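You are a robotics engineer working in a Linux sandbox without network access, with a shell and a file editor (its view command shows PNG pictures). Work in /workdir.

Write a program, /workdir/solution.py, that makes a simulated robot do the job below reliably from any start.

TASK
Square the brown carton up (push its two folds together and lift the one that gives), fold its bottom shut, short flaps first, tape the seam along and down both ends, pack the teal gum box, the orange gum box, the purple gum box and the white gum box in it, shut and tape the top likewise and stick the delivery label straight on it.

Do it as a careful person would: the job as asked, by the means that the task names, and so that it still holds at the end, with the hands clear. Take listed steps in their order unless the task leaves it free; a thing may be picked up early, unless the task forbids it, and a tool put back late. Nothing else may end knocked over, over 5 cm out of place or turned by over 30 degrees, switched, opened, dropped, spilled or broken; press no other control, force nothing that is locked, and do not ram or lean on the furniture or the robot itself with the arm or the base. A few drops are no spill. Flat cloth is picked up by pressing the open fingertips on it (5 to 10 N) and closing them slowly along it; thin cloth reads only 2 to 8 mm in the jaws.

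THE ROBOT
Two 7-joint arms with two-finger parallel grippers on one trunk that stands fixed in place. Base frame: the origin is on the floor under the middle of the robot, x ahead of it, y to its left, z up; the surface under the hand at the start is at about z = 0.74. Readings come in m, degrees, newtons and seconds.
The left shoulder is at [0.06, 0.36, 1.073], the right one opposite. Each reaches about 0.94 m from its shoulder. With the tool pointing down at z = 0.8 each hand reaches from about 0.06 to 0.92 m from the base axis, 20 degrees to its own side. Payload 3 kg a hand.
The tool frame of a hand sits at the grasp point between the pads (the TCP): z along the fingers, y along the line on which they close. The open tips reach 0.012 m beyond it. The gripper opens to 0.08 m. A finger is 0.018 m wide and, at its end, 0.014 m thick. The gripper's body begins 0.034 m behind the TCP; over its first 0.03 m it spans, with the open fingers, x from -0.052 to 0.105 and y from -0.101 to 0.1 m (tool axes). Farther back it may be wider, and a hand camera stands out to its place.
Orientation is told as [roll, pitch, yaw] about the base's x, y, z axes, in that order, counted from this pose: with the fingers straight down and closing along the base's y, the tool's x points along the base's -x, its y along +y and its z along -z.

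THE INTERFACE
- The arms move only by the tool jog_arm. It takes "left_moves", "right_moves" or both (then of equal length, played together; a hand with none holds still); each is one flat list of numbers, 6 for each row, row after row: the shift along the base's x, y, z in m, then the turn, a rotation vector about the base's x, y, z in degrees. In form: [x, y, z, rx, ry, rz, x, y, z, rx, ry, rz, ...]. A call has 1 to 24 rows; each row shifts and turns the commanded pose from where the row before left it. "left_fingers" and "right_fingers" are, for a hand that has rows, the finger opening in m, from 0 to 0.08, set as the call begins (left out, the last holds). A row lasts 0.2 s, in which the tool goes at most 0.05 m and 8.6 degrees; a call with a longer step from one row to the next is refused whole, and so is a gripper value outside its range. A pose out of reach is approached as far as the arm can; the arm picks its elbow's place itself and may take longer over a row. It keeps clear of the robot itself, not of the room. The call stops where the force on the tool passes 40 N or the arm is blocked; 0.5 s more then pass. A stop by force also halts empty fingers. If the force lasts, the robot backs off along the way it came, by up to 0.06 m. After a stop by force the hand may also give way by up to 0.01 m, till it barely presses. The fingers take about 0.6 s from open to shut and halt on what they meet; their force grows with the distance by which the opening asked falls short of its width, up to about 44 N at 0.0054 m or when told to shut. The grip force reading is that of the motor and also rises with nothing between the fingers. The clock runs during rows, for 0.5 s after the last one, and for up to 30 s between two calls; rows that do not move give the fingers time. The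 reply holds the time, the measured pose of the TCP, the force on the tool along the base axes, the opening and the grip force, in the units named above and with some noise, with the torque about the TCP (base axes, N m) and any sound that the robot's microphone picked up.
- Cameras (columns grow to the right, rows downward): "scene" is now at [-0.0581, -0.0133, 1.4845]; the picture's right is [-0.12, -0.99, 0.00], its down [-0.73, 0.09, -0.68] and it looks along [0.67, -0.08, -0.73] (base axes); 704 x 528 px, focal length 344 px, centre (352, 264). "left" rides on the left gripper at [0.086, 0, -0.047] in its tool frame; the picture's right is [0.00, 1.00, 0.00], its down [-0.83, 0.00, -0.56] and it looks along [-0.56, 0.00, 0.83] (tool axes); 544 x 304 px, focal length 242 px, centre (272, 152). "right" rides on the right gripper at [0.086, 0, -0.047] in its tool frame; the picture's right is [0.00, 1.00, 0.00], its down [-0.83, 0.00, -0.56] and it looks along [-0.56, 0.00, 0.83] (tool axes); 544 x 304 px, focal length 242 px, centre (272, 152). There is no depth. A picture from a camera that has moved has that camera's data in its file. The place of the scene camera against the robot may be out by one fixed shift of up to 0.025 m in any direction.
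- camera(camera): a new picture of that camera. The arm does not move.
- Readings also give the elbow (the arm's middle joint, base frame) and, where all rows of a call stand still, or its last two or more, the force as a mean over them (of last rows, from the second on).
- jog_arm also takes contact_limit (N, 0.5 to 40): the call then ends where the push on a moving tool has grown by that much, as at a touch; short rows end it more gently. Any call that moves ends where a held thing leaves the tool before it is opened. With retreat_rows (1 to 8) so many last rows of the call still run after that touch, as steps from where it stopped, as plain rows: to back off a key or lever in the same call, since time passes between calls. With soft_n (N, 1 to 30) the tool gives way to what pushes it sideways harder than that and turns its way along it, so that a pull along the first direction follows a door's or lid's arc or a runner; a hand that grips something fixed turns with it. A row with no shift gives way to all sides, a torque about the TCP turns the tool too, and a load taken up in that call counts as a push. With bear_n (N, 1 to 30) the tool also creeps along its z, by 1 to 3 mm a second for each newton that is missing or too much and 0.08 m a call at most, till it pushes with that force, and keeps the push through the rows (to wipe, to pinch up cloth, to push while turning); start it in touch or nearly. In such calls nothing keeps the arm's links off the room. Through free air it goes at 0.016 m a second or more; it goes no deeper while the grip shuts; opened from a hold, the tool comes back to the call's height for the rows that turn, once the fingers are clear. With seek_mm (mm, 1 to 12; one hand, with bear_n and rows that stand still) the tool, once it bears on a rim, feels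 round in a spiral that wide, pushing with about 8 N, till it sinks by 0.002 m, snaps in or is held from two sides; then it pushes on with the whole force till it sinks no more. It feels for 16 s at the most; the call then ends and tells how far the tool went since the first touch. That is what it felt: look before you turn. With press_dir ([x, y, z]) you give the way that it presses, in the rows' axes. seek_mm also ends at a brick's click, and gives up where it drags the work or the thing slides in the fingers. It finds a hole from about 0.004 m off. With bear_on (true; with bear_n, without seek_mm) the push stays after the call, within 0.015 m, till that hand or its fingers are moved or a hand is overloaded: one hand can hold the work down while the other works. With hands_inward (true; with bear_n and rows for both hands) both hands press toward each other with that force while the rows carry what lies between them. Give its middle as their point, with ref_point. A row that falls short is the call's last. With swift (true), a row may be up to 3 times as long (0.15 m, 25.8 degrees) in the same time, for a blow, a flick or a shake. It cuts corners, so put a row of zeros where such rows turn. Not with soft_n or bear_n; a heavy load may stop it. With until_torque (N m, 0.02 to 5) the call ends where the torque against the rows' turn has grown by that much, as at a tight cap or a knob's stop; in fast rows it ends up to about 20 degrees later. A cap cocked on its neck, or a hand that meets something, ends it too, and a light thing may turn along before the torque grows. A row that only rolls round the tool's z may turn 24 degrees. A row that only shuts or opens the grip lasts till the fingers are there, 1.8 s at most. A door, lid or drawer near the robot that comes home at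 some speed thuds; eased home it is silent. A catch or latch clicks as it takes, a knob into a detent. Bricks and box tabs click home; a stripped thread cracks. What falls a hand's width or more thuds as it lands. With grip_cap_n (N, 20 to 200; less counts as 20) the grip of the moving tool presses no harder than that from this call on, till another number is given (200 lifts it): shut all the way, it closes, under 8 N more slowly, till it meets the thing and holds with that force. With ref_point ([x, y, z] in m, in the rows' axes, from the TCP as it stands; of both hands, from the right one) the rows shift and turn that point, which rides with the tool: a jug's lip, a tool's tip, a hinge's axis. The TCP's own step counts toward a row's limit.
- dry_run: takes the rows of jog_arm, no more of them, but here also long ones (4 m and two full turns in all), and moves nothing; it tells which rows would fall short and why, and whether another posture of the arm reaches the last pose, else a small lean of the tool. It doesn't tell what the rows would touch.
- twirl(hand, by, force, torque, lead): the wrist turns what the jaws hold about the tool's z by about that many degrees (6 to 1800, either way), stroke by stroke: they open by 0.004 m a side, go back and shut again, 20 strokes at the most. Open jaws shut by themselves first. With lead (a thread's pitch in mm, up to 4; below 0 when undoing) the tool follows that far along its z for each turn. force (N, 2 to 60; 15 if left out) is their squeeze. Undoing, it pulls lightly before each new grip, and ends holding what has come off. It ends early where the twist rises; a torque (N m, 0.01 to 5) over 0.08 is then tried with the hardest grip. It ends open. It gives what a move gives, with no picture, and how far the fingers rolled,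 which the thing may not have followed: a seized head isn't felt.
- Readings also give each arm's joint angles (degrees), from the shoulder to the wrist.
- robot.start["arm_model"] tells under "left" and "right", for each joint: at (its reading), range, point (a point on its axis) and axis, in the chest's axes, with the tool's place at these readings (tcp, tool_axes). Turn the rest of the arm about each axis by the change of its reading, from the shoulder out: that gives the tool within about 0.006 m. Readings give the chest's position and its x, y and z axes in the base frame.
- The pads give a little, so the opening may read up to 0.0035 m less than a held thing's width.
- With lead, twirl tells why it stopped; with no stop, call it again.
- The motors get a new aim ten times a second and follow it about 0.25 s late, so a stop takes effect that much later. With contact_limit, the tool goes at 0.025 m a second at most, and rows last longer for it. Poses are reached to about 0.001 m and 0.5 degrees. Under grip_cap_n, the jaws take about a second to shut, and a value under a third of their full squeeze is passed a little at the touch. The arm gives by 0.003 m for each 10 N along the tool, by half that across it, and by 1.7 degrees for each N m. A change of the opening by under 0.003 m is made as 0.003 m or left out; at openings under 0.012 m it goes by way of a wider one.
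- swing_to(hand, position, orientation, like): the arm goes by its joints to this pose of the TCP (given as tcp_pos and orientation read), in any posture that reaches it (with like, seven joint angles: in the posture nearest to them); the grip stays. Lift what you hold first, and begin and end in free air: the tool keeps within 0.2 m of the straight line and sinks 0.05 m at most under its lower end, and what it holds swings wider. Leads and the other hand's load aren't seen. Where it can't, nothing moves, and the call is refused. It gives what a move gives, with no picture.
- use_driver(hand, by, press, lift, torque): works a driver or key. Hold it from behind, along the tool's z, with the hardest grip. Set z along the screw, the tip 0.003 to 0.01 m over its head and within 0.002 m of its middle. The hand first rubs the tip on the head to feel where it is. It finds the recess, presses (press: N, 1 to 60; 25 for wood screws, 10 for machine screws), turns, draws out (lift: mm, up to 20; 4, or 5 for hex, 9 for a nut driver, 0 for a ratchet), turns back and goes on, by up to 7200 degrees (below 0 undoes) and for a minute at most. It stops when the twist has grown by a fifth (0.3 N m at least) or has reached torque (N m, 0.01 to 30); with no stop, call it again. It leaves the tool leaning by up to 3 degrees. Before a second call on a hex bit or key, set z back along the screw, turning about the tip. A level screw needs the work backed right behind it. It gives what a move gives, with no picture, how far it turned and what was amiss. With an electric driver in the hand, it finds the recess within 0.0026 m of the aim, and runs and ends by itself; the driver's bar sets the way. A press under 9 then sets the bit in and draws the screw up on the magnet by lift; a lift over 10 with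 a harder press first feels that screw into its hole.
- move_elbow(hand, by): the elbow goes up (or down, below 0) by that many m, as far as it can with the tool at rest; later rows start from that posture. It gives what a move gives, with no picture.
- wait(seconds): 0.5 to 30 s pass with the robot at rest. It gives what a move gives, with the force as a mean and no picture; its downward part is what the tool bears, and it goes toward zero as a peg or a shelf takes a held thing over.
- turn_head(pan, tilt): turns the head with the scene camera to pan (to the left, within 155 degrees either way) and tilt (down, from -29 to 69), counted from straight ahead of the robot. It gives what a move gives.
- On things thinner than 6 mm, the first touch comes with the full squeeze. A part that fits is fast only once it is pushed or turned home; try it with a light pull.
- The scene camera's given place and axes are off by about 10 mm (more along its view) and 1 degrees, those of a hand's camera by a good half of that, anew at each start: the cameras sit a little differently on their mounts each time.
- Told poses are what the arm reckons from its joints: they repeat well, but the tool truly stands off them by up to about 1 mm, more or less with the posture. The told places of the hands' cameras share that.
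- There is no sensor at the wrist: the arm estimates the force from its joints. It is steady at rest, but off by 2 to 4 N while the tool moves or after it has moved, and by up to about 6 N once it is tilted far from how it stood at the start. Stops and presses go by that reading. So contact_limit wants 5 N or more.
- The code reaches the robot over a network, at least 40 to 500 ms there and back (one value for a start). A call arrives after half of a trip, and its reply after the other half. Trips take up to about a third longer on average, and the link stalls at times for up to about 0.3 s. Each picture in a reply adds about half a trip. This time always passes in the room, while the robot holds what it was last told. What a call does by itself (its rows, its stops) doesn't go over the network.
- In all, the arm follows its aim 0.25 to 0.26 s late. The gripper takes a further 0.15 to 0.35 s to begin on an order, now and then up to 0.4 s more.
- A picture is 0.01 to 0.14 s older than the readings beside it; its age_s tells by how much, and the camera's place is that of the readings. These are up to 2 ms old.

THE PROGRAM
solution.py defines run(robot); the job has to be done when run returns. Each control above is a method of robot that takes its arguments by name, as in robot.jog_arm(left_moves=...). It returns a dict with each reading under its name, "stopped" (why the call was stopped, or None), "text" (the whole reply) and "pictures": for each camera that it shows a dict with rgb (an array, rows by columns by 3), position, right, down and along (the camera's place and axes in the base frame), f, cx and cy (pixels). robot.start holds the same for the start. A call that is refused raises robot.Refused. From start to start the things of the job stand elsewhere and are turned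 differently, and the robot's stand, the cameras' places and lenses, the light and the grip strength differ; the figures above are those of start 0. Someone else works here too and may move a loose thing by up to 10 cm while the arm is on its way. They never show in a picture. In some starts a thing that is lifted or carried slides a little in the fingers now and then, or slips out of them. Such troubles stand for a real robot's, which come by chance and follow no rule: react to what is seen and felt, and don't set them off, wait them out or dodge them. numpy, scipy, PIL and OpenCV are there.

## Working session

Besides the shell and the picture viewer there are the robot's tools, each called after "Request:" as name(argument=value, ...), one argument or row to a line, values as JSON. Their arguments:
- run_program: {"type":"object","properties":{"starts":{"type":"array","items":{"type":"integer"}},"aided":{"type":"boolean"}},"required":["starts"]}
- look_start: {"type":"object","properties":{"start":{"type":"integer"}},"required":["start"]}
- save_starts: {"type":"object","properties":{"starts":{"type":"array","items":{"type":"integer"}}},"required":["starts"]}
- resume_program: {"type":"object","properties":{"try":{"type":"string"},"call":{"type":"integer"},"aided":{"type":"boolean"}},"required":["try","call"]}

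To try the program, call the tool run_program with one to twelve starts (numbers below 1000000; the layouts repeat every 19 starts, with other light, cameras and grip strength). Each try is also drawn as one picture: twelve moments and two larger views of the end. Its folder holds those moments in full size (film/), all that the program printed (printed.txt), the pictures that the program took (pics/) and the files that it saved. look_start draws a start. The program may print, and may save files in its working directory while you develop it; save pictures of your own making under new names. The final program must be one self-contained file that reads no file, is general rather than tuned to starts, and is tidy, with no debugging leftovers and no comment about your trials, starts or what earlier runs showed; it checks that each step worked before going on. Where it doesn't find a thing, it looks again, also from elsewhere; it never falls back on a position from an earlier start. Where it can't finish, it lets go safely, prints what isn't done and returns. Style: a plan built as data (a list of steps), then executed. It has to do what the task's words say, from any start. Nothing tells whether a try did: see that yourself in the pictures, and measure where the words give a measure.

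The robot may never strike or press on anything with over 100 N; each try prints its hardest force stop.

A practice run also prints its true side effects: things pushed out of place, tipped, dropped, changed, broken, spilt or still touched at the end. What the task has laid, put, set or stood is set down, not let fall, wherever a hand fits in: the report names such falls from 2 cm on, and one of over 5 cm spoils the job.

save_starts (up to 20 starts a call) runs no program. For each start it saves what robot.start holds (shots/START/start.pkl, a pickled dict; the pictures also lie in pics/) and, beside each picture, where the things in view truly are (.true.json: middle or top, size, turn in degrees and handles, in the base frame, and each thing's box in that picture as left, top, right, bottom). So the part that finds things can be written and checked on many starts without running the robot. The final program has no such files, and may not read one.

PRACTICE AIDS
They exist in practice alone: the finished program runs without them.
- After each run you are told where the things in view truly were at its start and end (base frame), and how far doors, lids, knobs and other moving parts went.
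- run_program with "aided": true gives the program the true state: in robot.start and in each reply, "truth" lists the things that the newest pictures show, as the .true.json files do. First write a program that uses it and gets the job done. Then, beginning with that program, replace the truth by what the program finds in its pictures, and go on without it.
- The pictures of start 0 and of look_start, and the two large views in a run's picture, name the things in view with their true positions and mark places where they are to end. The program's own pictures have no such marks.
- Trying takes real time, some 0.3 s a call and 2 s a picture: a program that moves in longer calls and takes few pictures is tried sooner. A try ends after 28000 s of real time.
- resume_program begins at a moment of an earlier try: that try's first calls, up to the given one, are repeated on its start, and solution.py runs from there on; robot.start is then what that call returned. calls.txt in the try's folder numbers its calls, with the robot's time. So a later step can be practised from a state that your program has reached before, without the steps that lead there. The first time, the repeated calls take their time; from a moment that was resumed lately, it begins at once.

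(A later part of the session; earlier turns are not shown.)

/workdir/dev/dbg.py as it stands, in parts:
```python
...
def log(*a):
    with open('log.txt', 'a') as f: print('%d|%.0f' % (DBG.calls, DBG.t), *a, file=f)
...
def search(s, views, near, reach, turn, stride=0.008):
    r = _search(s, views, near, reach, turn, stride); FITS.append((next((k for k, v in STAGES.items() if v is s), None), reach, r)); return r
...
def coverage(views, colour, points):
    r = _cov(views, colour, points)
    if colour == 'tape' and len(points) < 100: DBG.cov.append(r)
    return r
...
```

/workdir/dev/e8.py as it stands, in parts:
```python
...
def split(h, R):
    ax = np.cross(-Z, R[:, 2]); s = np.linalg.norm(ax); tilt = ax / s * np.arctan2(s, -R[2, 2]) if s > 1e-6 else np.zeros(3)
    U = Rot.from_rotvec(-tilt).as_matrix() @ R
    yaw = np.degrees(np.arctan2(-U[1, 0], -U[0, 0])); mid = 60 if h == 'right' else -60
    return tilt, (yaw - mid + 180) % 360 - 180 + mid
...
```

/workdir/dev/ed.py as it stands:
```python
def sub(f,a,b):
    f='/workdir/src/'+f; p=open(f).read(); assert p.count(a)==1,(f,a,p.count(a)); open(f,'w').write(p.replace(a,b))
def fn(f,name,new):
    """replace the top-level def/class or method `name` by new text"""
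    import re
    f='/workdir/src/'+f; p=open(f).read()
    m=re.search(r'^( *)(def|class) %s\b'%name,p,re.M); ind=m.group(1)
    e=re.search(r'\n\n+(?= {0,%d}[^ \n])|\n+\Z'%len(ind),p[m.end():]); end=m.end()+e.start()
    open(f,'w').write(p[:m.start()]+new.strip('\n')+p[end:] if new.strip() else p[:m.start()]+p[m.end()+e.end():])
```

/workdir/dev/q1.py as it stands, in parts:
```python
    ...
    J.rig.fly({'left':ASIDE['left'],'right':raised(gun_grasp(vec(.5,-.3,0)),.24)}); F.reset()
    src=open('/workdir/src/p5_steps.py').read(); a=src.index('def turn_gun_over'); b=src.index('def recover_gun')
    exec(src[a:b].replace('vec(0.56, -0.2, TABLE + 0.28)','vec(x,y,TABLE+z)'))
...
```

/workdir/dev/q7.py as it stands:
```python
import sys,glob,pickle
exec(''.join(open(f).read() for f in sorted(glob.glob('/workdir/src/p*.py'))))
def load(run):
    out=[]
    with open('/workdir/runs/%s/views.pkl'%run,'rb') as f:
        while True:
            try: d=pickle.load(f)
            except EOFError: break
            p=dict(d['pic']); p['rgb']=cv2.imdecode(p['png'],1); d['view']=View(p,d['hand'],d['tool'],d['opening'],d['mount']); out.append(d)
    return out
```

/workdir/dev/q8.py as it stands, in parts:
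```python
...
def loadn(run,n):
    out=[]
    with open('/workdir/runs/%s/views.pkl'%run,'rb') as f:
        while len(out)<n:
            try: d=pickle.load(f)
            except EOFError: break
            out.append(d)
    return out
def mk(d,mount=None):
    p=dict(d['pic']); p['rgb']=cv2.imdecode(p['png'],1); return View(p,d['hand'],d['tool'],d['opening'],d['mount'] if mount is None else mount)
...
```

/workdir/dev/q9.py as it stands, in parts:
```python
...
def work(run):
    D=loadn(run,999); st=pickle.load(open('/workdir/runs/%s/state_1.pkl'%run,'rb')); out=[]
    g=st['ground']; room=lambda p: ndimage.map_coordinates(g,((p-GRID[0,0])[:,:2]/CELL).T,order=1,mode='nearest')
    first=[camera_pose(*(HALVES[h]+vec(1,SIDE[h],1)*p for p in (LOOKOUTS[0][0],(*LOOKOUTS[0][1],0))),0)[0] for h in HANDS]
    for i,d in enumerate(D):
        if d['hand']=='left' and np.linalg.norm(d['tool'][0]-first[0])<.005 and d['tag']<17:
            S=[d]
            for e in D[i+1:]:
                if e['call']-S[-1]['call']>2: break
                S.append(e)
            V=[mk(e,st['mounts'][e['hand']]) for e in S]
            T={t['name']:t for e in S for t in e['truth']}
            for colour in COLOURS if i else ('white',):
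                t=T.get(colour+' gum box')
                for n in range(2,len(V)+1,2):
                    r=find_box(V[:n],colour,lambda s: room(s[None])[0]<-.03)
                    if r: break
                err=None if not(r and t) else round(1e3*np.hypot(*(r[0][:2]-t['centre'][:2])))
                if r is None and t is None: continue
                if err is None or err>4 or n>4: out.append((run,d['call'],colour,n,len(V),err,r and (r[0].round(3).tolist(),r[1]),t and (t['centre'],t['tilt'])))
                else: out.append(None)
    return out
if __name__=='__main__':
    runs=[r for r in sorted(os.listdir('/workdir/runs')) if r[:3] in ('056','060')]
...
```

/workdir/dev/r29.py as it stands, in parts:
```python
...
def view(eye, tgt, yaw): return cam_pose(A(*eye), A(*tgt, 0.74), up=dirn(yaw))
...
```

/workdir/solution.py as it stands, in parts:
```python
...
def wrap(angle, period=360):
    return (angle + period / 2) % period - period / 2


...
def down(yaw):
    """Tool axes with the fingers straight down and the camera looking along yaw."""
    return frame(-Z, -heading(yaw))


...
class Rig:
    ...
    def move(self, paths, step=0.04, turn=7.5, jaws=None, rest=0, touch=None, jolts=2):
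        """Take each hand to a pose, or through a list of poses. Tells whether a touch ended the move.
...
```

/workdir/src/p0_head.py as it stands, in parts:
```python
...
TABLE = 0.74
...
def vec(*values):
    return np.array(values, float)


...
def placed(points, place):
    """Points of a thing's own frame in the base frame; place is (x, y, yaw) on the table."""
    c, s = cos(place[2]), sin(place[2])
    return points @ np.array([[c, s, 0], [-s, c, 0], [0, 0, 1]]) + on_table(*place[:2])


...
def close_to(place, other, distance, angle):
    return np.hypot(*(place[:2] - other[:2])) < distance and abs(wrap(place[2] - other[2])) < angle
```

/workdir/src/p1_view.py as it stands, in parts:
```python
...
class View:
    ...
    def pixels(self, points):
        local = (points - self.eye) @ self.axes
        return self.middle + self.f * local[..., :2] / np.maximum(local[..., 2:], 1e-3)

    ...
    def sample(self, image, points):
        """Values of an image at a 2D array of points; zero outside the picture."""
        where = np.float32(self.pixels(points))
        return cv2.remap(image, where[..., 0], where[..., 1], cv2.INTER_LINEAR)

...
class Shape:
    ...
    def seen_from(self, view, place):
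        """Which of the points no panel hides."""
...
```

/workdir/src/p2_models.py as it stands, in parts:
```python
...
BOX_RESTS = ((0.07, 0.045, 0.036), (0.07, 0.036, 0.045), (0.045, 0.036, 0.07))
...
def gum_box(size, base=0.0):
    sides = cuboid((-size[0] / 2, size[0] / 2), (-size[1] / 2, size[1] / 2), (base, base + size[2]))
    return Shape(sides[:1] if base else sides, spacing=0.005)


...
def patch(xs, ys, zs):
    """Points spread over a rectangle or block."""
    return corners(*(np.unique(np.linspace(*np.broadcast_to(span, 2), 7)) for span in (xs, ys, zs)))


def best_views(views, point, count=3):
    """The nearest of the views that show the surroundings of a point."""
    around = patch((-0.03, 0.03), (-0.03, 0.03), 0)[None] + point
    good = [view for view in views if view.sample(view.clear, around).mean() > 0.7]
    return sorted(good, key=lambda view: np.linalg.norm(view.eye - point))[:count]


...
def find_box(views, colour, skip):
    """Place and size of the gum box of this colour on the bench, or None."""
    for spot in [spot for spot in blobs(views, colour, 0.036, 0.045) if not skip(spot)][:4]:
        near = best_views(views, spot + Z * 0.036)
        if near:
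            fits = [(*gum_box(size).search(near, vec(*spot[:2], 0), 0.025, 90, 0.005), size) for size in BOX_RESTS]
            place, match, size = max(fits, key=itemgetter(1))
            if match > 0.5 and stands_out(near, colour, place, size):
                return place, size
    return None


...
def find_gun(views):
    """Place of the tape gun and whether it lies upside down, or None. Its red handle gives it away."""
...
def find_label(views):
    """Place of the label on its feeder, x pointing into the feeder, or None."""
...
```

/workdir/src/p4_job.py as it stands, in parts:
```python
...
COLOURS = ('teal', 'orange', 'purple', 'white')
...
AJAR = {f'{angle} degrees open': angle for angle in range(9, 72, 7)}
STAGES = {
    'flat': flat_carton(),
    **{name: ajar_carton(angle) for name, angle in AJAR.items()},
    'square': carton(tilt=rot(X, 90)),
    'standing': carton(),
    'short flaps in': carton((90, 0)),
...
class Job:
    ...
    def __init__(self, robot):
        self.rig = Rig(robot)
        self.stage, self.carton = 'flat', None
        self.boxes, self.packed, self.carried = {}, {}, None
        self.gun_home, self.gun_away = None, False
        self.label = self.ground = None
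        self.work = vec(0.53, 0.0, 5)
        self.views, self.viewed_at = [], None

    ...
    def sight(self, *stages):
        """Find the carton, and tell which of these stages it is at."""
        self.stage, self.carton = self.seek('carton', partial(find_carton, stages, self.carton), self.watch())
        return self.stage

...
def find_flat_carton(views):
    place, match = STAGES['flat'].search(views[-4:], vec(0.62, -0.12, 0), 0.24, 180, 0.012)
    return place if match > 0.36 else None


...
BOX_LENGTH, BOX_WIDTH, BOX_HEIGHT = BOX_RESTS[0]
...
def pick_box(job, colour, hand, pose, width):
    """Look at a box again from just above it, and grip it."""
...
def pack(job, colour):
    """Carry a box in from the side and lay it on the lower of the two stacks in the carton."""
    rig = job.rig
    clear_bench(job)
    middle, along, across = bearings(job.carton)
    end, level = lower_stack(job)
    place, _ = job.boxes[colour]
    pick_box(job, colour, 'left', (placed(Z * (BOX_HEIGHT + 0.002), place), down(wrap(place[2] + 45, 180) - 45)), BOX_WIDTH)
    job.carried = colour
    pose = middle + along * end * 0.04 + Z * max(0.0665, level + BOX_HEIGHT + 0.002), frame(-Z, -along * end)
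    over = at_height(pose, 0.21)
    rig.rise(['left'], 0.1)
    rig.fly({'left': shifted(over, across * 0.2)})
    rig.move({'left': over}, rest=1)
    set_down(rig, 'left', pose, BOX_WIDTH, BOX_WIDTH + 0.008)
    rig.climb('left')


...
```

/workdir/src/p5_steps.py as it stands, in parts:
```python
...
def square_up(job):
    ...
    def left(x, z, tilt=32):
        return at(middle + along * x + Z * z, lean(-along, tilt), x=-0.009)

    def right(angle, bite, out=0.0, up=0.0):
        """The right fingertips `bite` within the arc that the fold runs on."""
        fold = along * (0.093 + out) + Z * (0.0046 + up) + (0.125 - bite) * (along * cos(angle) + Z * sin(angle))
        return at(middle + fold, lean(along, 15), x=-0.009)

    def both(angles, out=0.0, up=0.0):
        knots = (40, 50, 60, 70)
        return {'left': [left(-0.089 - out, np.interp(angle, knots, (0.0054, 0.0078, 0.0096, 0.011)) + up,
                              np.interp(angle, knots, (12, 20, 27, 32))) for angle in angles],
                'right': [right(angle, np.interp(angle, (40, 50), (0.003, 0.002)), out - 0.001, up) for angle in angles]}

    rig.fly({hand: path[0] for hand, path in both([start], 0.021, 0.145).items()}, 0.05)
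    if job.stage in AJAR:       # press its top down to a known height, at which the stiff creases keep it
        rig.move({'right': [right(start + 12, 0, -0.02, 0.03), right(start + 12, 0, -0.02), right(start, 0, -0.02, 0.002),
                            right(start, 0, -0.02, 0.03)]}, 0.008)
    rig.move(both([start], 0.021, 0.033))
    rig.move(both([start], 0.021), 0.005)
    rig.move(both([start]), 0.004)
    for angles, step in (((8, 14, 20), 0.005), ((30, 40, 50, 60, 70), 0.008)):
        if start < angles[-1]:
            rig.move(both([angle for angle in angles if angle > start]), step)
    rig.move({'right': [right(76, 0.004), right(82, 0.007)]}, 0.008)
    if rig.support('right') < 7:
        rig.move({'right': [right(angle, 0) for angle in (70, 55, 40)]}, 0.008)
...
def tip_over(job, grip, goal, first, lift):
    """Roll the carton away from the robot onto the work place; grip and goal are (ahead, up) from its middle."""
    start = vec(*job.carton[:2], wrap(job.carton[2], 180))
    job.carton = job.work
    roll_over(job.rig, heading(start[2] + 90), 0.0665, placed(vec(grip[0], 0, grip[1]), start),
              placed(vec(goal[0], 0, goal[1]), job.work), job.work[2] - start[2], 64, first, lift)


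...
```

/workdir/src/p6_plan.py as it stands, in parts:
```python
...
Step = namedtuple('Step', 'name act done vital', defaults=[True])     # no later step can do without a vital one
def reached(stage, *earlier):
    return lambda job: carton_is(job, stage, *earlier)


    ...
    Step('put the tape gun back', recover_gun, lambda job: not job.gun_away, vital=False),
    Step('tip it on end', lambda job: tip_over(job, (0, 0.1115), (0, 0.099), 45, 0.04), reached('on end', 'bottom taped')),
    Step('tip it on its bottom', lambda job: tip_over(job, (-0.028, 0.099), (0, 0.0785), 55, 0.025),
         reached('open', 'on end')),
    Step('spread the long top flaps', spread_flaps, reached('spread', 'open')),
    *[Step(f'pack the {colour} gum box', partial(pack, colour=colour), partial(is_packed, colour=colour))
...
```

View /workdir/runs/061_start41/film.png

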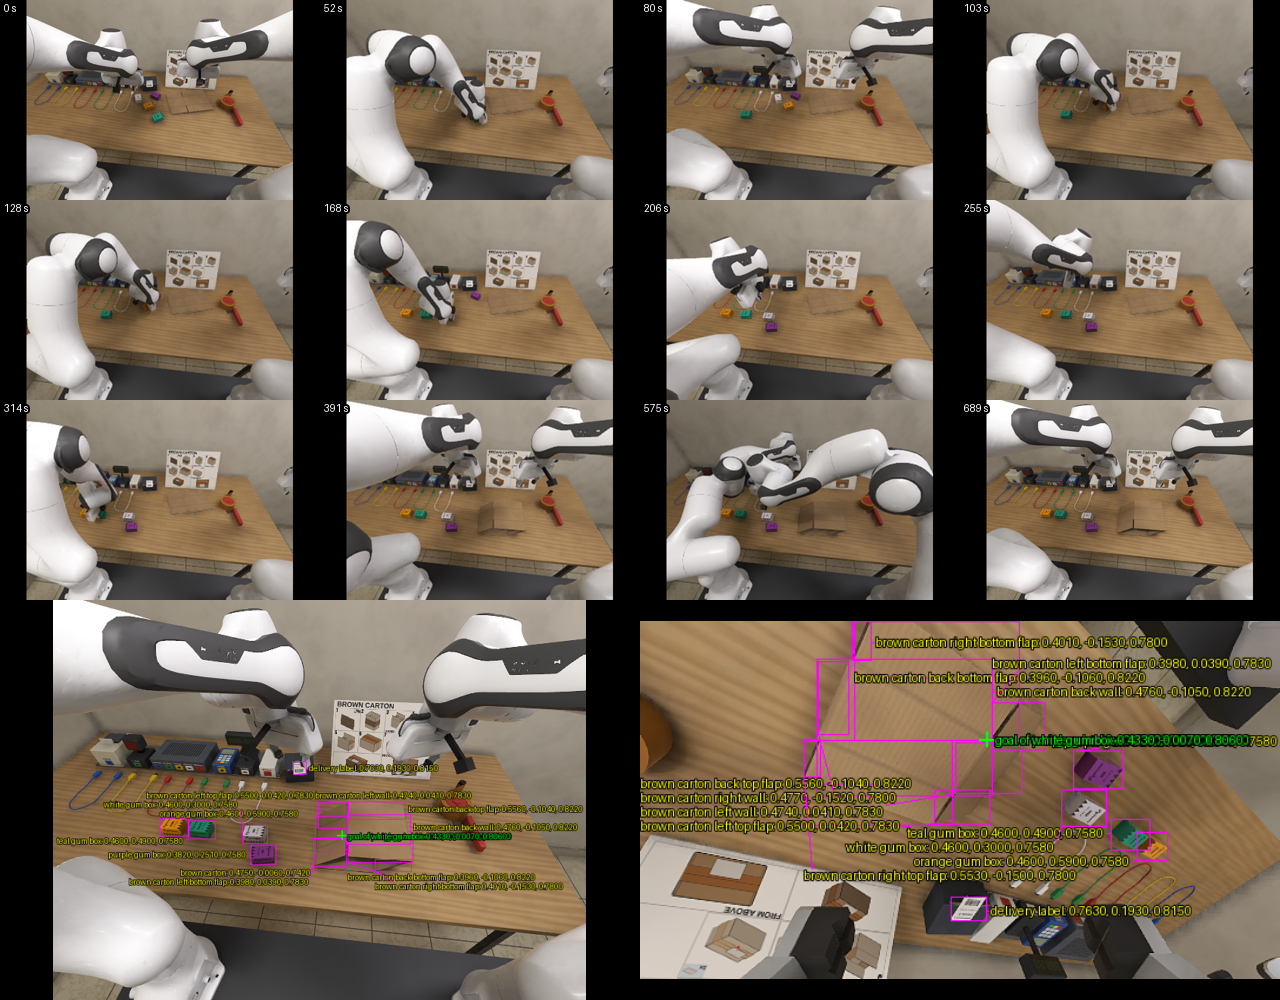

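```bash
cd /workdir/dev; cat > e_tmp.py <<'E'
exec(open('q8.py').read().split("def work")[0])
for run,lo,hi in (('061_start41',174,176),('061_start44',119,121),('061_start42',117,119)):
    D=loadn(run,999); S=[d for d in D if lo<=d['call']<=hi]; V=[mk(d) for d in S]; print(run,[d['call'] for d in S],S[0]['carton'])
    for st in ('square','flat',*AJAR):
        p,m=STAGES[st].search(V,S[0]['carton'],.024,10,.008); print('  ',st,np.round(p*(1e3,1e3,1),1),round(m,2))
    if run.endswith('41'):
        ims=[]
        for v in V:
            im=v.rgb[...,::-1].copy(); sh=STAGES['37 degrees open']; pl=vec(.475,-.006,-89)
            for u in v.pixels(placed(sh.points[sh.seen_from(v,pl)],pl)): cv2.circle(im,(int(u[0]+.5),int(u[1]+.5)),1,(0,0,255),-1)
            ims.append(im)
        out=np.hstack(ims)
        print([ (d['call'],np.round(d['carton'],3)) for d in D if d['call']>176 and d['hand']=='left'])
        c=[d for d in D if 27<=d['call']<=37]; W=[mk(d) for d in c]; print([(d['call'],d['hand']) for d in c])
        out=np.vstack([out,np.hstack([W[0].rgb[...,::-1],W[-2].rgb[...,::-1]])])
        for n in range(1,len(W)+1):
            near=best_views(W[:n],vec(.464,.451,.776))
            print(n,len(near),[round(float(gum_box(s).search(near,vec(.464,.445,0),.025,90,.005)[1]),2) for s in BOX_RESTS] if near else '')
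cv2.imwrite('/workdir/v/m.png',out)
E
python3 e_tmp.py
```

```text
061_start41 [175, 176] [ 4.74942161e-01 -2.76582245e-03 -8.92541267e+01]
   square [464.6  -3.8 -87.7] 0.11
   flat [490.1 -27.4 -88.6] 0.07
   9 degrees open [461.1  -7.4 -89.4] 0.17
   16 degrees open [475.7  -7.8 -89. ] 0.16
   23 degrees open [476.1  -8.  -89.2] 0.18
   30 degrees open [475.9   5.5 -88.9] 0.27
   37 degrees open [472.2  -5.4 -87.3] 0.34
   44 degrees open [475.4 -10.3 -89. ] 0.29
   51 degrees open [461.3 -17.8 -89.9] 0.21
   58 degrees open [464.4 -21.7 -88.7] 0.19
   65 degrees open [463.9 -32.5 -89.3] 0.16
[(184, array([  0.662,   0.222, 176.559])), (194, array([  0.662,   0.214, 175.83 ])), (203, array([  0.661,   0.215, 175.668])), (213, array([  0.662,   0.215, 175.987])), (220, array([  0.643,   0.3  , 176.509])), (227, array([  0.625,   0.292, 178.199])), (234, array([  0.625,   0.292, 178.103])), (241, array([  0.625,   0.293, 178.675]))]
[(28, 'left'), (32, 'left'), (33, 'right'), (35, 'left'), (36, 'right')]
1 0 
2 0 
3 0 
4 0 
5 0 
061_start44 [120, 121] [ 4.79660756e-01 -3.45889302e-03 -8.97895851e+01]
   square [472.   -3.  -85.9] 0.13
   flat [478.6 -27.3 -87.3] 0.07
   9 degrees open [481.4  -8.9 -89.1] 0.21
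   16 degrees open [481.3  -9.1 -89.3] 0.21
   23 degrees open [481.2  -9.6 -89.9] 0.23
   30 degrees open [480.8   4.  -89.6] 0.3
   37 degrees open [480.4  -9.7 -89.8] 0.37
   44 degrees open [480.1 -11.1 -89.7] 0.32
   51 degrees open [479.9 -19.3 -90. ] 0.23
   58 degrees open [479.8 -16.7 -90. ] 0.21
   65 degrees open [479.6 -33.  -90. ] 0.22
061_start42 [118, 119] [ 4.80289442e-01 -4.05723258e-03 -9.19910043e+01]
   square [479.9  25.8 -93.6] 0.13
   flat [480.4 -29.6 -92.2] 0.07
   9 degrees open [479.  -8. -92.] 0.21
   16 degrees open [480.1  -8.3 -92.2] 0.2
   23 degrees open [479.8  -8.9 -92.2] 0.23
   30 degrees open [480.    3.  -91.9] 0.34
   37 degrees open [479.5  -8.4 -91.9] 0.42
   44 degrees open [478.8 -12.6 -92.1] 0.32
   51 degrees open [479.   -9.6 -92. ] 0.22
   58 degrees open [478.6 -23.3 -92.2] 0.22
   65 degrees open [478.2 -34.1 -92.4] 0.19
```

View /workdir/v/m.png

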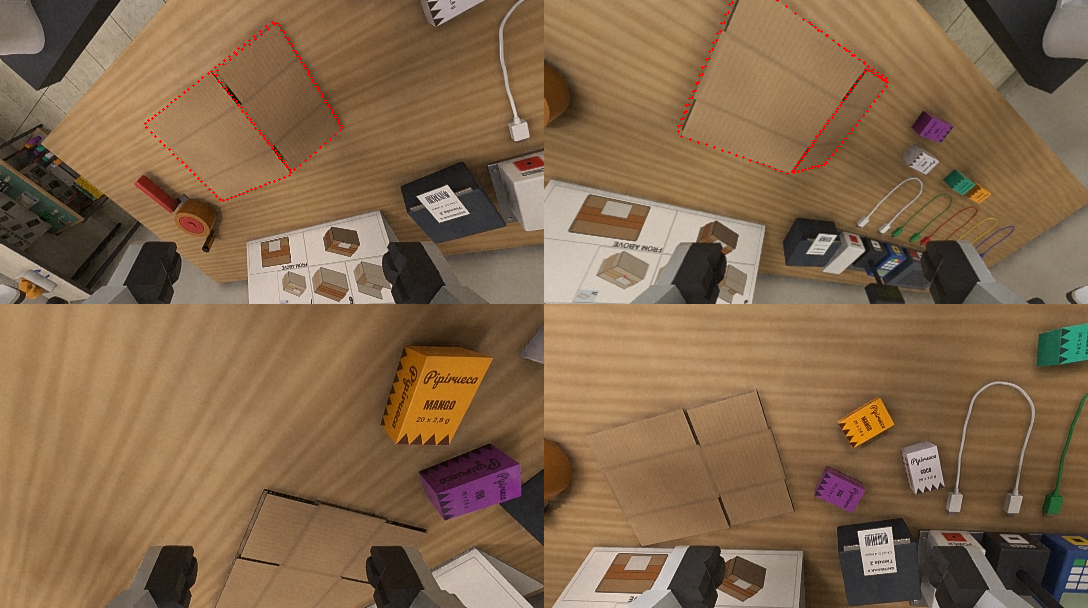

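```bash
cd /workdir/dev; cat > e_tmp.py <<'E'
from ed import *
fn('p2_models.py','best_views','''
def best_views(views, point, margin=0.02):
    """The three nearest of the views that show a point with this margin around it."""
    around = patch((-margin, margin), (-margin, margin), 0)[None] + point
    good = [view for view in views if view.sample(view.clear, around).mean() > 0.9]
    return sorted(good, key=lambda view: np.linalg.norm(view.eye - point))[:3]
''')
sub('p2_models.py',"near = best_views(views, spot + Z * 0.036)","near = best_views(views, spot + Z * 0.036, 0.04)")
fn('p4_job.py','find_carton','''
def fit_carton(stage, views, *area):
    """Place and match of the carton at a stage; no match where the pictures show other things than card."""
    place, match = STAGES[stage].search(views[-4:], *area)
    return place, match * (coverage(views[-4:], 'foreign', placed(STAGES[stage].points, place)) < 0.3)


def find_carton(stages, expected, views):
    """The stage and place that fit best, searched ever farther from the expected place."""
    fits = []
    for area, enough in (((expected, 0.024, 10, 0.008), 0.42), ((expected, 0.12, 20, 0.012), 0.38),
                         ((vec(0.55, 0, 0), 0.24, 180, 0.012), 0.36)):
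        fits += [(stage, *fit_carton(stage, views, *area)) for stage in stages]
        stage, place, match = max(fits, key=itemgetter(2))
        faint = stage == 'flat' or stage in AJAR
        if match > enough - 0.06 * faint:
            return stage, place
    return None
''')
sub('p4_job.py',"place, match = STAGES['flat'].search(views[-4:], vec(0.62, -0.12, 0), 0.24, 180, 0.012)","place, match = fit_carton('flat', views, vec(0.62, -0.12, 0), 0.24, 180, 0.012)")
E
python3 e_tmp.py; cat > q11.py <<'E'
exec(open('q8.py').read().split("def work")[0])
import collections
def work(run):
    D=loadn(run,999); out=[]; st=pickle.load(open('/workdir/runs/%s/state_1.pkl'%run,'rb'))
    V=[mk(d,st['mounts'][d['hand']]) for d in D[:8]]
    out.append(('survey',coverage(V[:4],'foreign',placed(STAGES['flat'].points,st['carton']))))
    g=find_gun(V); l=find_label(V)
    if g is None or l is None or not close_to(g[0],st['gun_home'],.003,2) or not close_to(l,st['label'],.003,2): print(run,'gun/label',g,l,st['gun_home'],st['label'])
    for c in COLOURS:
        b=find_box(V,c,lambda s:False)
        if b is None or np.hypot(*(b[0]-st['boxes'][c][0])[:2])>.003: print(run,c,b,st['boxes'][c])
    seen=set()
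    for l in open('/workdir/runs/%s/log.txt'%run):
        m=re.search(r'^(\d+)\|.*sight.*?([a-z][a-z ]+) 0\.\d\d \[(.*?)\]',l)
        if m and int(m[1]) not in seen:
            seen.add(int(m[1])); S=[d for d in D if int(m[1])-1<=d['call']<=int(m[1])]; stage=m[2].replace('sight','').strip()
            if len(S)==2 and stage in STAGES: out.append((stage,coverage([mk(d) for d in S],'foreign',placed(STAGES[stage].points,np.array(eval(m[3]))/(1e3,1e3,1)))))
    return out
if __name__=='__main__':
    runs=[r for r in sorted(os.listdir('/workdir/runs')) if r[:3] in ('056','060')]
    with Pool(2) as p: R=sum(p.map(work,runs),[])
    S=collections.defaultdict(list)
    for k,v in R: S[k].append(v)
    for k,v in S.items(): print(k,len(v),np.round(np.percentile(v,[50,90,100]),2))
    D=loadn('061_start41',999); S=[d for d in D if 174<=d['call']<=176]; V=[mk(d) for d in S]
    print(find_carton(('square','flat',*AJAR),S[0]['carton'],V))
    print([round(coverage(V,'foreign',placed(STAGES[s].points,vec(.662,.222,176.5))),2) for s in AJAR])
E
time python3 q11.py; python3 q9.py | grep -v "None, None, (\[0.46"
```

```text
056_start17 orange None (array([ 0.41477421,  0.20216266, 40.72659267]), (0.07, 0.045, 0.036))
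survey 24 [0. 0. 0.]
flat 46 [0. 0. 0.]
square 23 [0.   0.   0.02]
standing 23 [0.03 0.04 0.06]
short flaps in 46 [0.03 0.06 0.08]
bottom shut 28 [0.02 0.05 0.06]
bottom taped 46 [0.   0.02 0.02]
on end 23 [0.01 0.03 0.03]
open 23 [0.   0.03 0.05]
spread 122 [0.02 0.1  0.13]
top short flaps in 23 [0.08 0.09 0.09]
top shut 23 [0.   0.01 0.01]
sealed 92 [0.   0.09 0.09]
('37 degrees open', array([ 4.72186698e-01, -5.35142933e-03, -8.72781292e+01]))
[np.float32(0.2), np.float32(0.18), np.float32(0.17), np.float32(0.17), np.float32(0.14), np.float32(0.13), np.float32(0.29), np.float32(0.3), np.float32(0.3)]
160 cases
('056_start21', 179, 'teal', 12, 14, 1, ([0.462, 0.589, 89.546], (0.07, 0.045, 0.036)), ([0.461, 0.59, 0.758], 0))
('056_start21', 179, 'orange', 12, 14, 2, ([0.461, 0.489, 88.797], (0.07, 0.045, 0.036)), ([0.46, 0.49, 0.758], 0))
('056_start21', 213, 'teal', 12, 14, 1, ([0.462, 0.589, -90.226], (0.07, 0.045, 0.036)), ([0.461, 0.59, 0.758], 0))
('056_start21', 213, 'orange', 12, 14, 2, ([0.461, 0.489, 89.459], (0.07, 0.045, 0.036)), ([0.46, 0.49, 0.758], 0))
('056_start21', 246, 'teal', 12, 14, 1, ([0.462, 0.589, -90.081], (0.07, 0.045, 0.036)), ([0.461, 0.59, 0.758], 0))
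('056_start21', 246, 'orange', 12, 14, 2, ([0.461, 0.489, 89.647], (0.07, 0.045, 0.036)), ([0.46, 0.49, 0.758], 0))
('056_start21', 279, 'teal', 12, 14, 1, ([0.462, 0.589, -90.482], (0.07, 0.045, 0.036)), ([0.461, 0.59, 0.758], 0))
('056_start21', 279, 'orange', 12, 14, 2, ([0.461, 0.489, 88.879], (0.07, 0.045, 0.036)), ([0.46, 0.49, 0.758], 0))
('056_start21', 376, 'teal', 4, 5, 5, ([0.462, 0.585, -90.891], (0.07, 0.045, 0.036)), ([0.461, 0.59, 0.758], 0))
('056_start23', 72, 'white', 2, 2, None, None, ([0.459, 0.39, 0.758], 0))
('056_start23', 285, 'teal', 10, 10, 1, ([0.53, 0.524, 91.494], (0.07, 0.045, 0.036)), ([0.53, 0.523, 0.758], 0))
('056_start26', 3, 'white', 8, 8, 2, ([0.814, -0.076, -77.753], (0.07, 0.045, 0.036)), ([0.815, -0.075, 0.758], 0))
('056_start30', 3, 'white', 6, 8, 4, ([0.763, 0.07, -52.18], (0.07, 0.045, 0.036)), ([0.766, 0.068, 0.758], 0))
('060_start21', 353, 'teal', 6, 6, None, None, ([0.475, -0.004, 0.765], 0))
('060_start21', 353, 'orange', 6, 6, None, None, ([0.555, 0.001, 0.765], 0))
('060_start21', 353, 'purple', 6, 6, None, None, ([0.474, -0.003, 0.801], 0))
('060_start21', 353, 'white', 6, 6, None, None, ([0.396, 0.359, 0.758], 0))
('060_start21', 381, 'teal', 8, 8, None, None, ([0.475, -0.004, 0.765], 0))
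('060_start21', 381, 'orange', 8, 8, 3, ([0.557, -0.001, 4.557], (0.07, 0.045, 0.036)), ([0.555, 0.001, 0.765], 0))
('060_start21', 381, 'purple', 8, 8, None, None, ([0.474, -0.003, 0.801], 0))
('060_start21', 381, 'white', 8, 8, None, None, ([0.396, 0.359, 0.758], 0))
('060_start26', 3, 'white', 8, 8, 1, ([0.814, -0.076, -77.528], (0.07, 0.045, 0.036)), ([0.815, -0.075, 0.758], 0))
('060_start38', 198, 'white', 4, 5, 5, ([0.459, 0.384, -0.707], (0.07, 0.045, 0.036)), ([0.461, 0.389, 0.758], 0))
('060_start43', 271, 'teal', 12, 12, 3, ([0.457, 0.655, -90.358], (0.07, 0.045, 0.036)), ([0.456, 0.658, 0.758], 0))
('060_start43', 271, 'orange', 10, 12, 2, ([0.461, 0.489, 90.899], (0.07, 0.045, 0.036)), ([0.46, 0.491, 0.758], 0))
('060_start44', 46, 'white', 2, 2, None, None, ([0.732, 0.178, 0.758], 0))
('060_start45', 3, 'white', 6, 8, 2, ([0.814, -0.073, -77.15], (0.07, 0.045, 0.036)), ([0.815, -0.075, 0.758], 0))
real	1m33.934s
user	2m55.820s
sys	0m4.953s
```

```bash
cd /workdir/dev; cat > e_tmp.py <<'E'
exec(open('q8.py').read().split("def work")[0])
D=loadn('056_start21',999); V=[mk(d) for d in D if 179<=d['call']<=199][:14]; print(len(V))
xs=np.arange(.24,.92,.04); ys=np.arange(.76,-.72,-.04)
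for margin,thr in ((.04,.9),(.035,.85),(.03,.7)):
    print(margin,thr,' y from .76 to -.68')
    for x in xs[::-1]:
        row=''
        for y in ys:
            a=patch((-margin,margin),(-margin,margin),0)[None]+vec(x,y,TABLE+.036)
            ok=[v.sample(v.clear,a).mean()>thr for v in V]
            row+=(str(ok.index(True)//2+1) if any(ok) else '.')
        print('%.2f'%x,row)
E
python3 e_tmp.py
```

```text
14
0.04 0.9  y from .76 to -.68
0.88 ....1...555511111111131111111111555..
0.84 .....1155555111111111311111111115555.
0.80 .....11155563111111111111111111.55555
0.76 .....51115553311111111111111111155521
0.72 ....755111553111111111111111111111115
0.68 ....755111111111111111111111111111115
0.64 66..665211111111111111111111111111125
0.60 6666665511111111111111111111111111155
0.56 6666665521111111111111111111111111255
0.52 6666666522111111111111111111111111255
0.48 6666666552111111111111111111111112556
0.44 6666666555543333333477733333333455556
0.40 6666666655543333333777773333333455556
0.36 6666666655553333333777773333333555566
0.32 .......75555543333377777333333555557.
0.28 .........55555553333777333355555555..
0.24 .........5555555553337333555555555...
0.035 0.85  y from .76 to -.68
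0.88 ....11.55551111111111311111111111555.
0.84 .....11555551111111113111111111155555
0.80 .....11125553111111111111111111355551
0.76 ....551112553111111111111111111155511
0.72 ....751111153111111111111111111111111
0.68 6...755111111111111111111111111111115
0.64 6666655111111111111111111111111111115
0.60 6666665211111111111111111111111111155
0.56 6666665521111111111111111111111111255
0.52 6666665521111111111111111111111111255
0.48 6666666522111111111111111111111112255
0.44 6666666552211111111111111111111122556
0.40 6666666555543333333777733333333355556
0.36 6666666655553333333777773333333555556
0.32 ......7755554333333377733333334555577
0.28 .........55554533333777333335555555..
0.24 .........55555555333373333555555555..
0.03 0.7  y from .76 to -.68
0.88 ....11255551111111111111111111111555.
0.84 ....111255511111111111111111111155555
0.80 ....511115531111111111111111111155521
0.76 ....511111533111111111111111111115211
0.72 ...7551111111111111111111111111111111
0.68 6...652111111111111111111111111111111
0.64 6666655111111111111111111111111111115
0.60 6666655211111111111111111111111111125
0.56 6666665211111111111111111111111111125
0.52 6666665521111111111111111111111111255
0.48 6666665521111111111111111111111111255
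0.44 6666666522111111111111111111111112255
0.40 6666666555533333333777733333333345556
0.36 6666666555533333333777733333333355556
0.32 .....77755553333333377733333333555557
0.28 ........555554333333373333333455555..
0.24 .........55555553333333333355555555..
```

```bash
cd /workdir/dev; cat > e_tmp.py <<'E'
from ed import *
fn('p4_job.py','fit_carton','''
def fit_anywhere(stage, views):
    """Place and match of the carton, searched over the bench; whatever is not card counts against it."""
    place, match = STAGES[stage].search(views, vec(0.6, -0.08, 0), 0.24, 180, 0.012)
    return place, match - coverage(views, 'foreign', placed(STAGES[stage].points, place))
''')
fn('p4_job.py','find_carton','''
def find_carton(stages, expected, views):
    """The stage and place that fit best, searched ever farther from the expected place."""
    searches = ((0.42, lambda stage: STAGES[stage].search(views[-4:], expected, 0.024, 10)),
                (0.38, lambda stage: STAGES[stage].search(views[-4:], expected, 0.12, 20, 0.012)),
                (0.36, lambda stage: fit_anywhere(stage, views[-4:])))
    fits = []
    for enough, search in searches:
        fits += [(stage, *search(stage)) for stage in stages]
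        stage, place, match = max(fits, key=itemgetter(2))
        faint = stage == 'flat' or stage in AJAR
        if match > enough - 0.06 * faint:
            return stage, place
    return None
''')
sub('p4_job.py',"place, match = fit_carton('flat', views, vec(0.62, -0.12, 0), 0.24, 180, 0.012)","place, match = fit_anywhere('flat', views[-4:])")
E
python3 e_tmp.py; grep -h "seek carton" ../runs/0{50,56,60}_*/log.txt | awk '{print $4,$5,$6}' | sort -u | tr -d '[],' | awk '{print $1,$2}' | sort -n | tr '\n' ';'; echo; python3 - <<'E'
import json,glob
for s in range(19):
    for f in glob.glob('/workdir/shots/%d/pics/*scene*.true.json'%s)[:1]:
        T=json.load(open(f)); T=T if isinstance(T,list) else T.get('things',T)
        print([ (t.get('centre') or t.get('middle'),t.get('yaw')) for t in T if t['name']=='brown carton'],end=' ')
E
```

```text
503 -189;536 -194;539 -164;540 -165;555 -103;560 -80;560 -81;573 -234;574 -234;609 -123;613 22;620 -95;622 -95;623 -94;630 -231;652 -61;652 -62;658 -201;680 -237;700 -79;703 -144;708 -197;709 -197;736 -69;737 -69;748 -121;749 -121;757 -236;758 -234;758 -237;
[([0.54, -0.164, 0.742], -136.0)] [([0.737, -0.069, 0.742], -105.0)] [([0.573, -0.233, 0.742], -72.0)] [([0.653, -0.061, 0.742], -76.0)] [([0.622, -0.096, 0.742], -106.0)] [([0.613, 0.023, 0.742], -119.0)] [([0.704, -0.144, 0.742], -103.0)] [([0.758, -0.235, 0.742], -96.0)] [([0.56, -0.08, 0.742], -108.0)] [] [([0.681, -0.236, 0.742], -87.0)] [([0.75, -0.124, 0.742], -123.0)] [([0.502, -0.188, 0.742], -103.0)] [([0.7, -0.077, 0.742], -79.0)] [([0.556, -0.104, 0.742], -78.0)] [([0.537, -0.195, 0.742], -132.0)] [([0.63, -0.23, 0.742], -131.0)] [([0.611, -0.124, 0.742], -116.0)] [([0.66, -0.2, 0.742], -89.0)] 
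```

```bash
cd /workdir/dev; cat > e_tmp.py <<'E'
from ed import *
sub('p4_job.py','''    place, _ = job.boxes[colour]
    pick_box(job, colour, 'left', (placed(Z * (BOX_HEIGHT + 0.002), place), down(wrap(place[2] + 45, 180) - 45)), BOX_WIDTH)
''','''    place, _ = job.boxes[colour]
    grasp = placed(Z * (BOX_HEIGHT + 0.002), place), down(wrap(place[2] + 45, 180) - 45)
    pick_box(job, colour, 'left', grasp, BOX_WIDTH)
''')
sub('p5_steps.py','''        knots = (40, 50, 60, 70)
        return {'left': [left(-0.089 - out, np.interp(angle, knots, (0.0054, 0.0078, 0.0096, 0.011)) + up,
                              np.interp(angle, knots, (12, 20, 27, 32))) for angle in angles],
                'right': [right(angle, np.interp(angle, (40, 50), (0.003, 0.002)), out - 0.001, up) for angle in angles]}
''','''        heights, tilts, bites = (np.interp(angles, (40, 50, 60, 70), values) for values in (
            (0.0054, 0.0078, 0.0096, 0.011), (12, 20, 27, 32), (0.003, 0.002, 0.002, 0.002)))
        return {'left': [left(-0.089 - out, height + up, tilt) for height, tilt in zip(heights, tilts)],
                'right': [right(angle, bite, out - 0.001, up) for angle, bite in zip(angles, bites)]}
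''')
sub('p5_steps.py','''        rig.move({'right': [right(start + 12, 0, -0.02, 0.03), right(start + 12, 0, -0.02), right(start, 0, -0.02, 0.002),
                            right(start, 0, -0.02, 0.03)]}, 0.008)
''','''        stroke = (start + 12, 0.03), (start + 12, 0), (start, 0.002), (start, 0.03)
        rig.move({'right': [right(angle, 0, -0.02, up) for angle, up in stroke]}, 0.008)
''')
sub('p6_plan.py','''    Step('tip it on end', lambda job: tip_over(job, (0, 0.1115), (0, 0.099), 45, 0.04), reached('on end', 'bottom taped')),
    Step('tip it on its bottom', lambda job: tip_over(job, (-0.028, 0.099), (0, 0.0785), 55, 0.025),
         reached('open', 'on end')),
''','''    Step('tip it on end', partial(tip_over, grip=(0, 0.1115), goal=(0, 0.099), first=45, lift=0.04),
         reached('on end', 'bottom taped')),
    Step('tip it on its bottom', partial(tip_over, grip=(-0.028, 0.099), goal=(0, 0.0785), first=55, lift=0.025),
         reached('open', 'on end')),
''')
E
python3 e_tmp.py; python3 build.py final; cd ..; awk 'length>120{print FILENAME": "FNR}' solution.py; python3 - <<'E'
import ast,re,collections
s=open('/workdir/solution.py').read(); t=ast.parse(s)
names=collections.Counter(re.findall(r'[A-Za-z_]\w*',s))
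for n in ast.walk(t):
    if isinstance(n,(ast.FunctionDef,ast.ClassDef)) and names[n.name]<2: print('unused def',n.name)
    if isinstance(n,ast.Name) and isinstance(n.ctx,ast.Store) and names[n.id]<2: print('unused',n.id)
    if isinstance(n,ast.alias) and names[(n.asname or n.name)]<2: print('unused import',n.name)
    if isinstance(n,ast.FunctionDef):
        st={x.id for x in ast.walk(n) if isinstance(x,ast.Name) and isinstance(x.ctx,ast.Store)}|{a.arg for a in n.args.args}
        ld={x.id for x in ast.walk(n) if isinstance(x,ast.Name) and isinstance(x.ctx,ast.Load)}
        if st-ld-{'_','self'}: print(n.name,st-ld-{'_','self'})
E
grep -n -B3 -A1 "^# -----" solution.py | grep -c "" ; grep -nE "start[0-9 ]|trial|run [0-9]" solution.py | grep "#" | head
```

```text
1744 lines
77
```

```bash
cd /workdir; cp solution.py dev/final_a.py.txt; rm -rf src_v2; cp -r src src_v2
```

```text
(no output)
```

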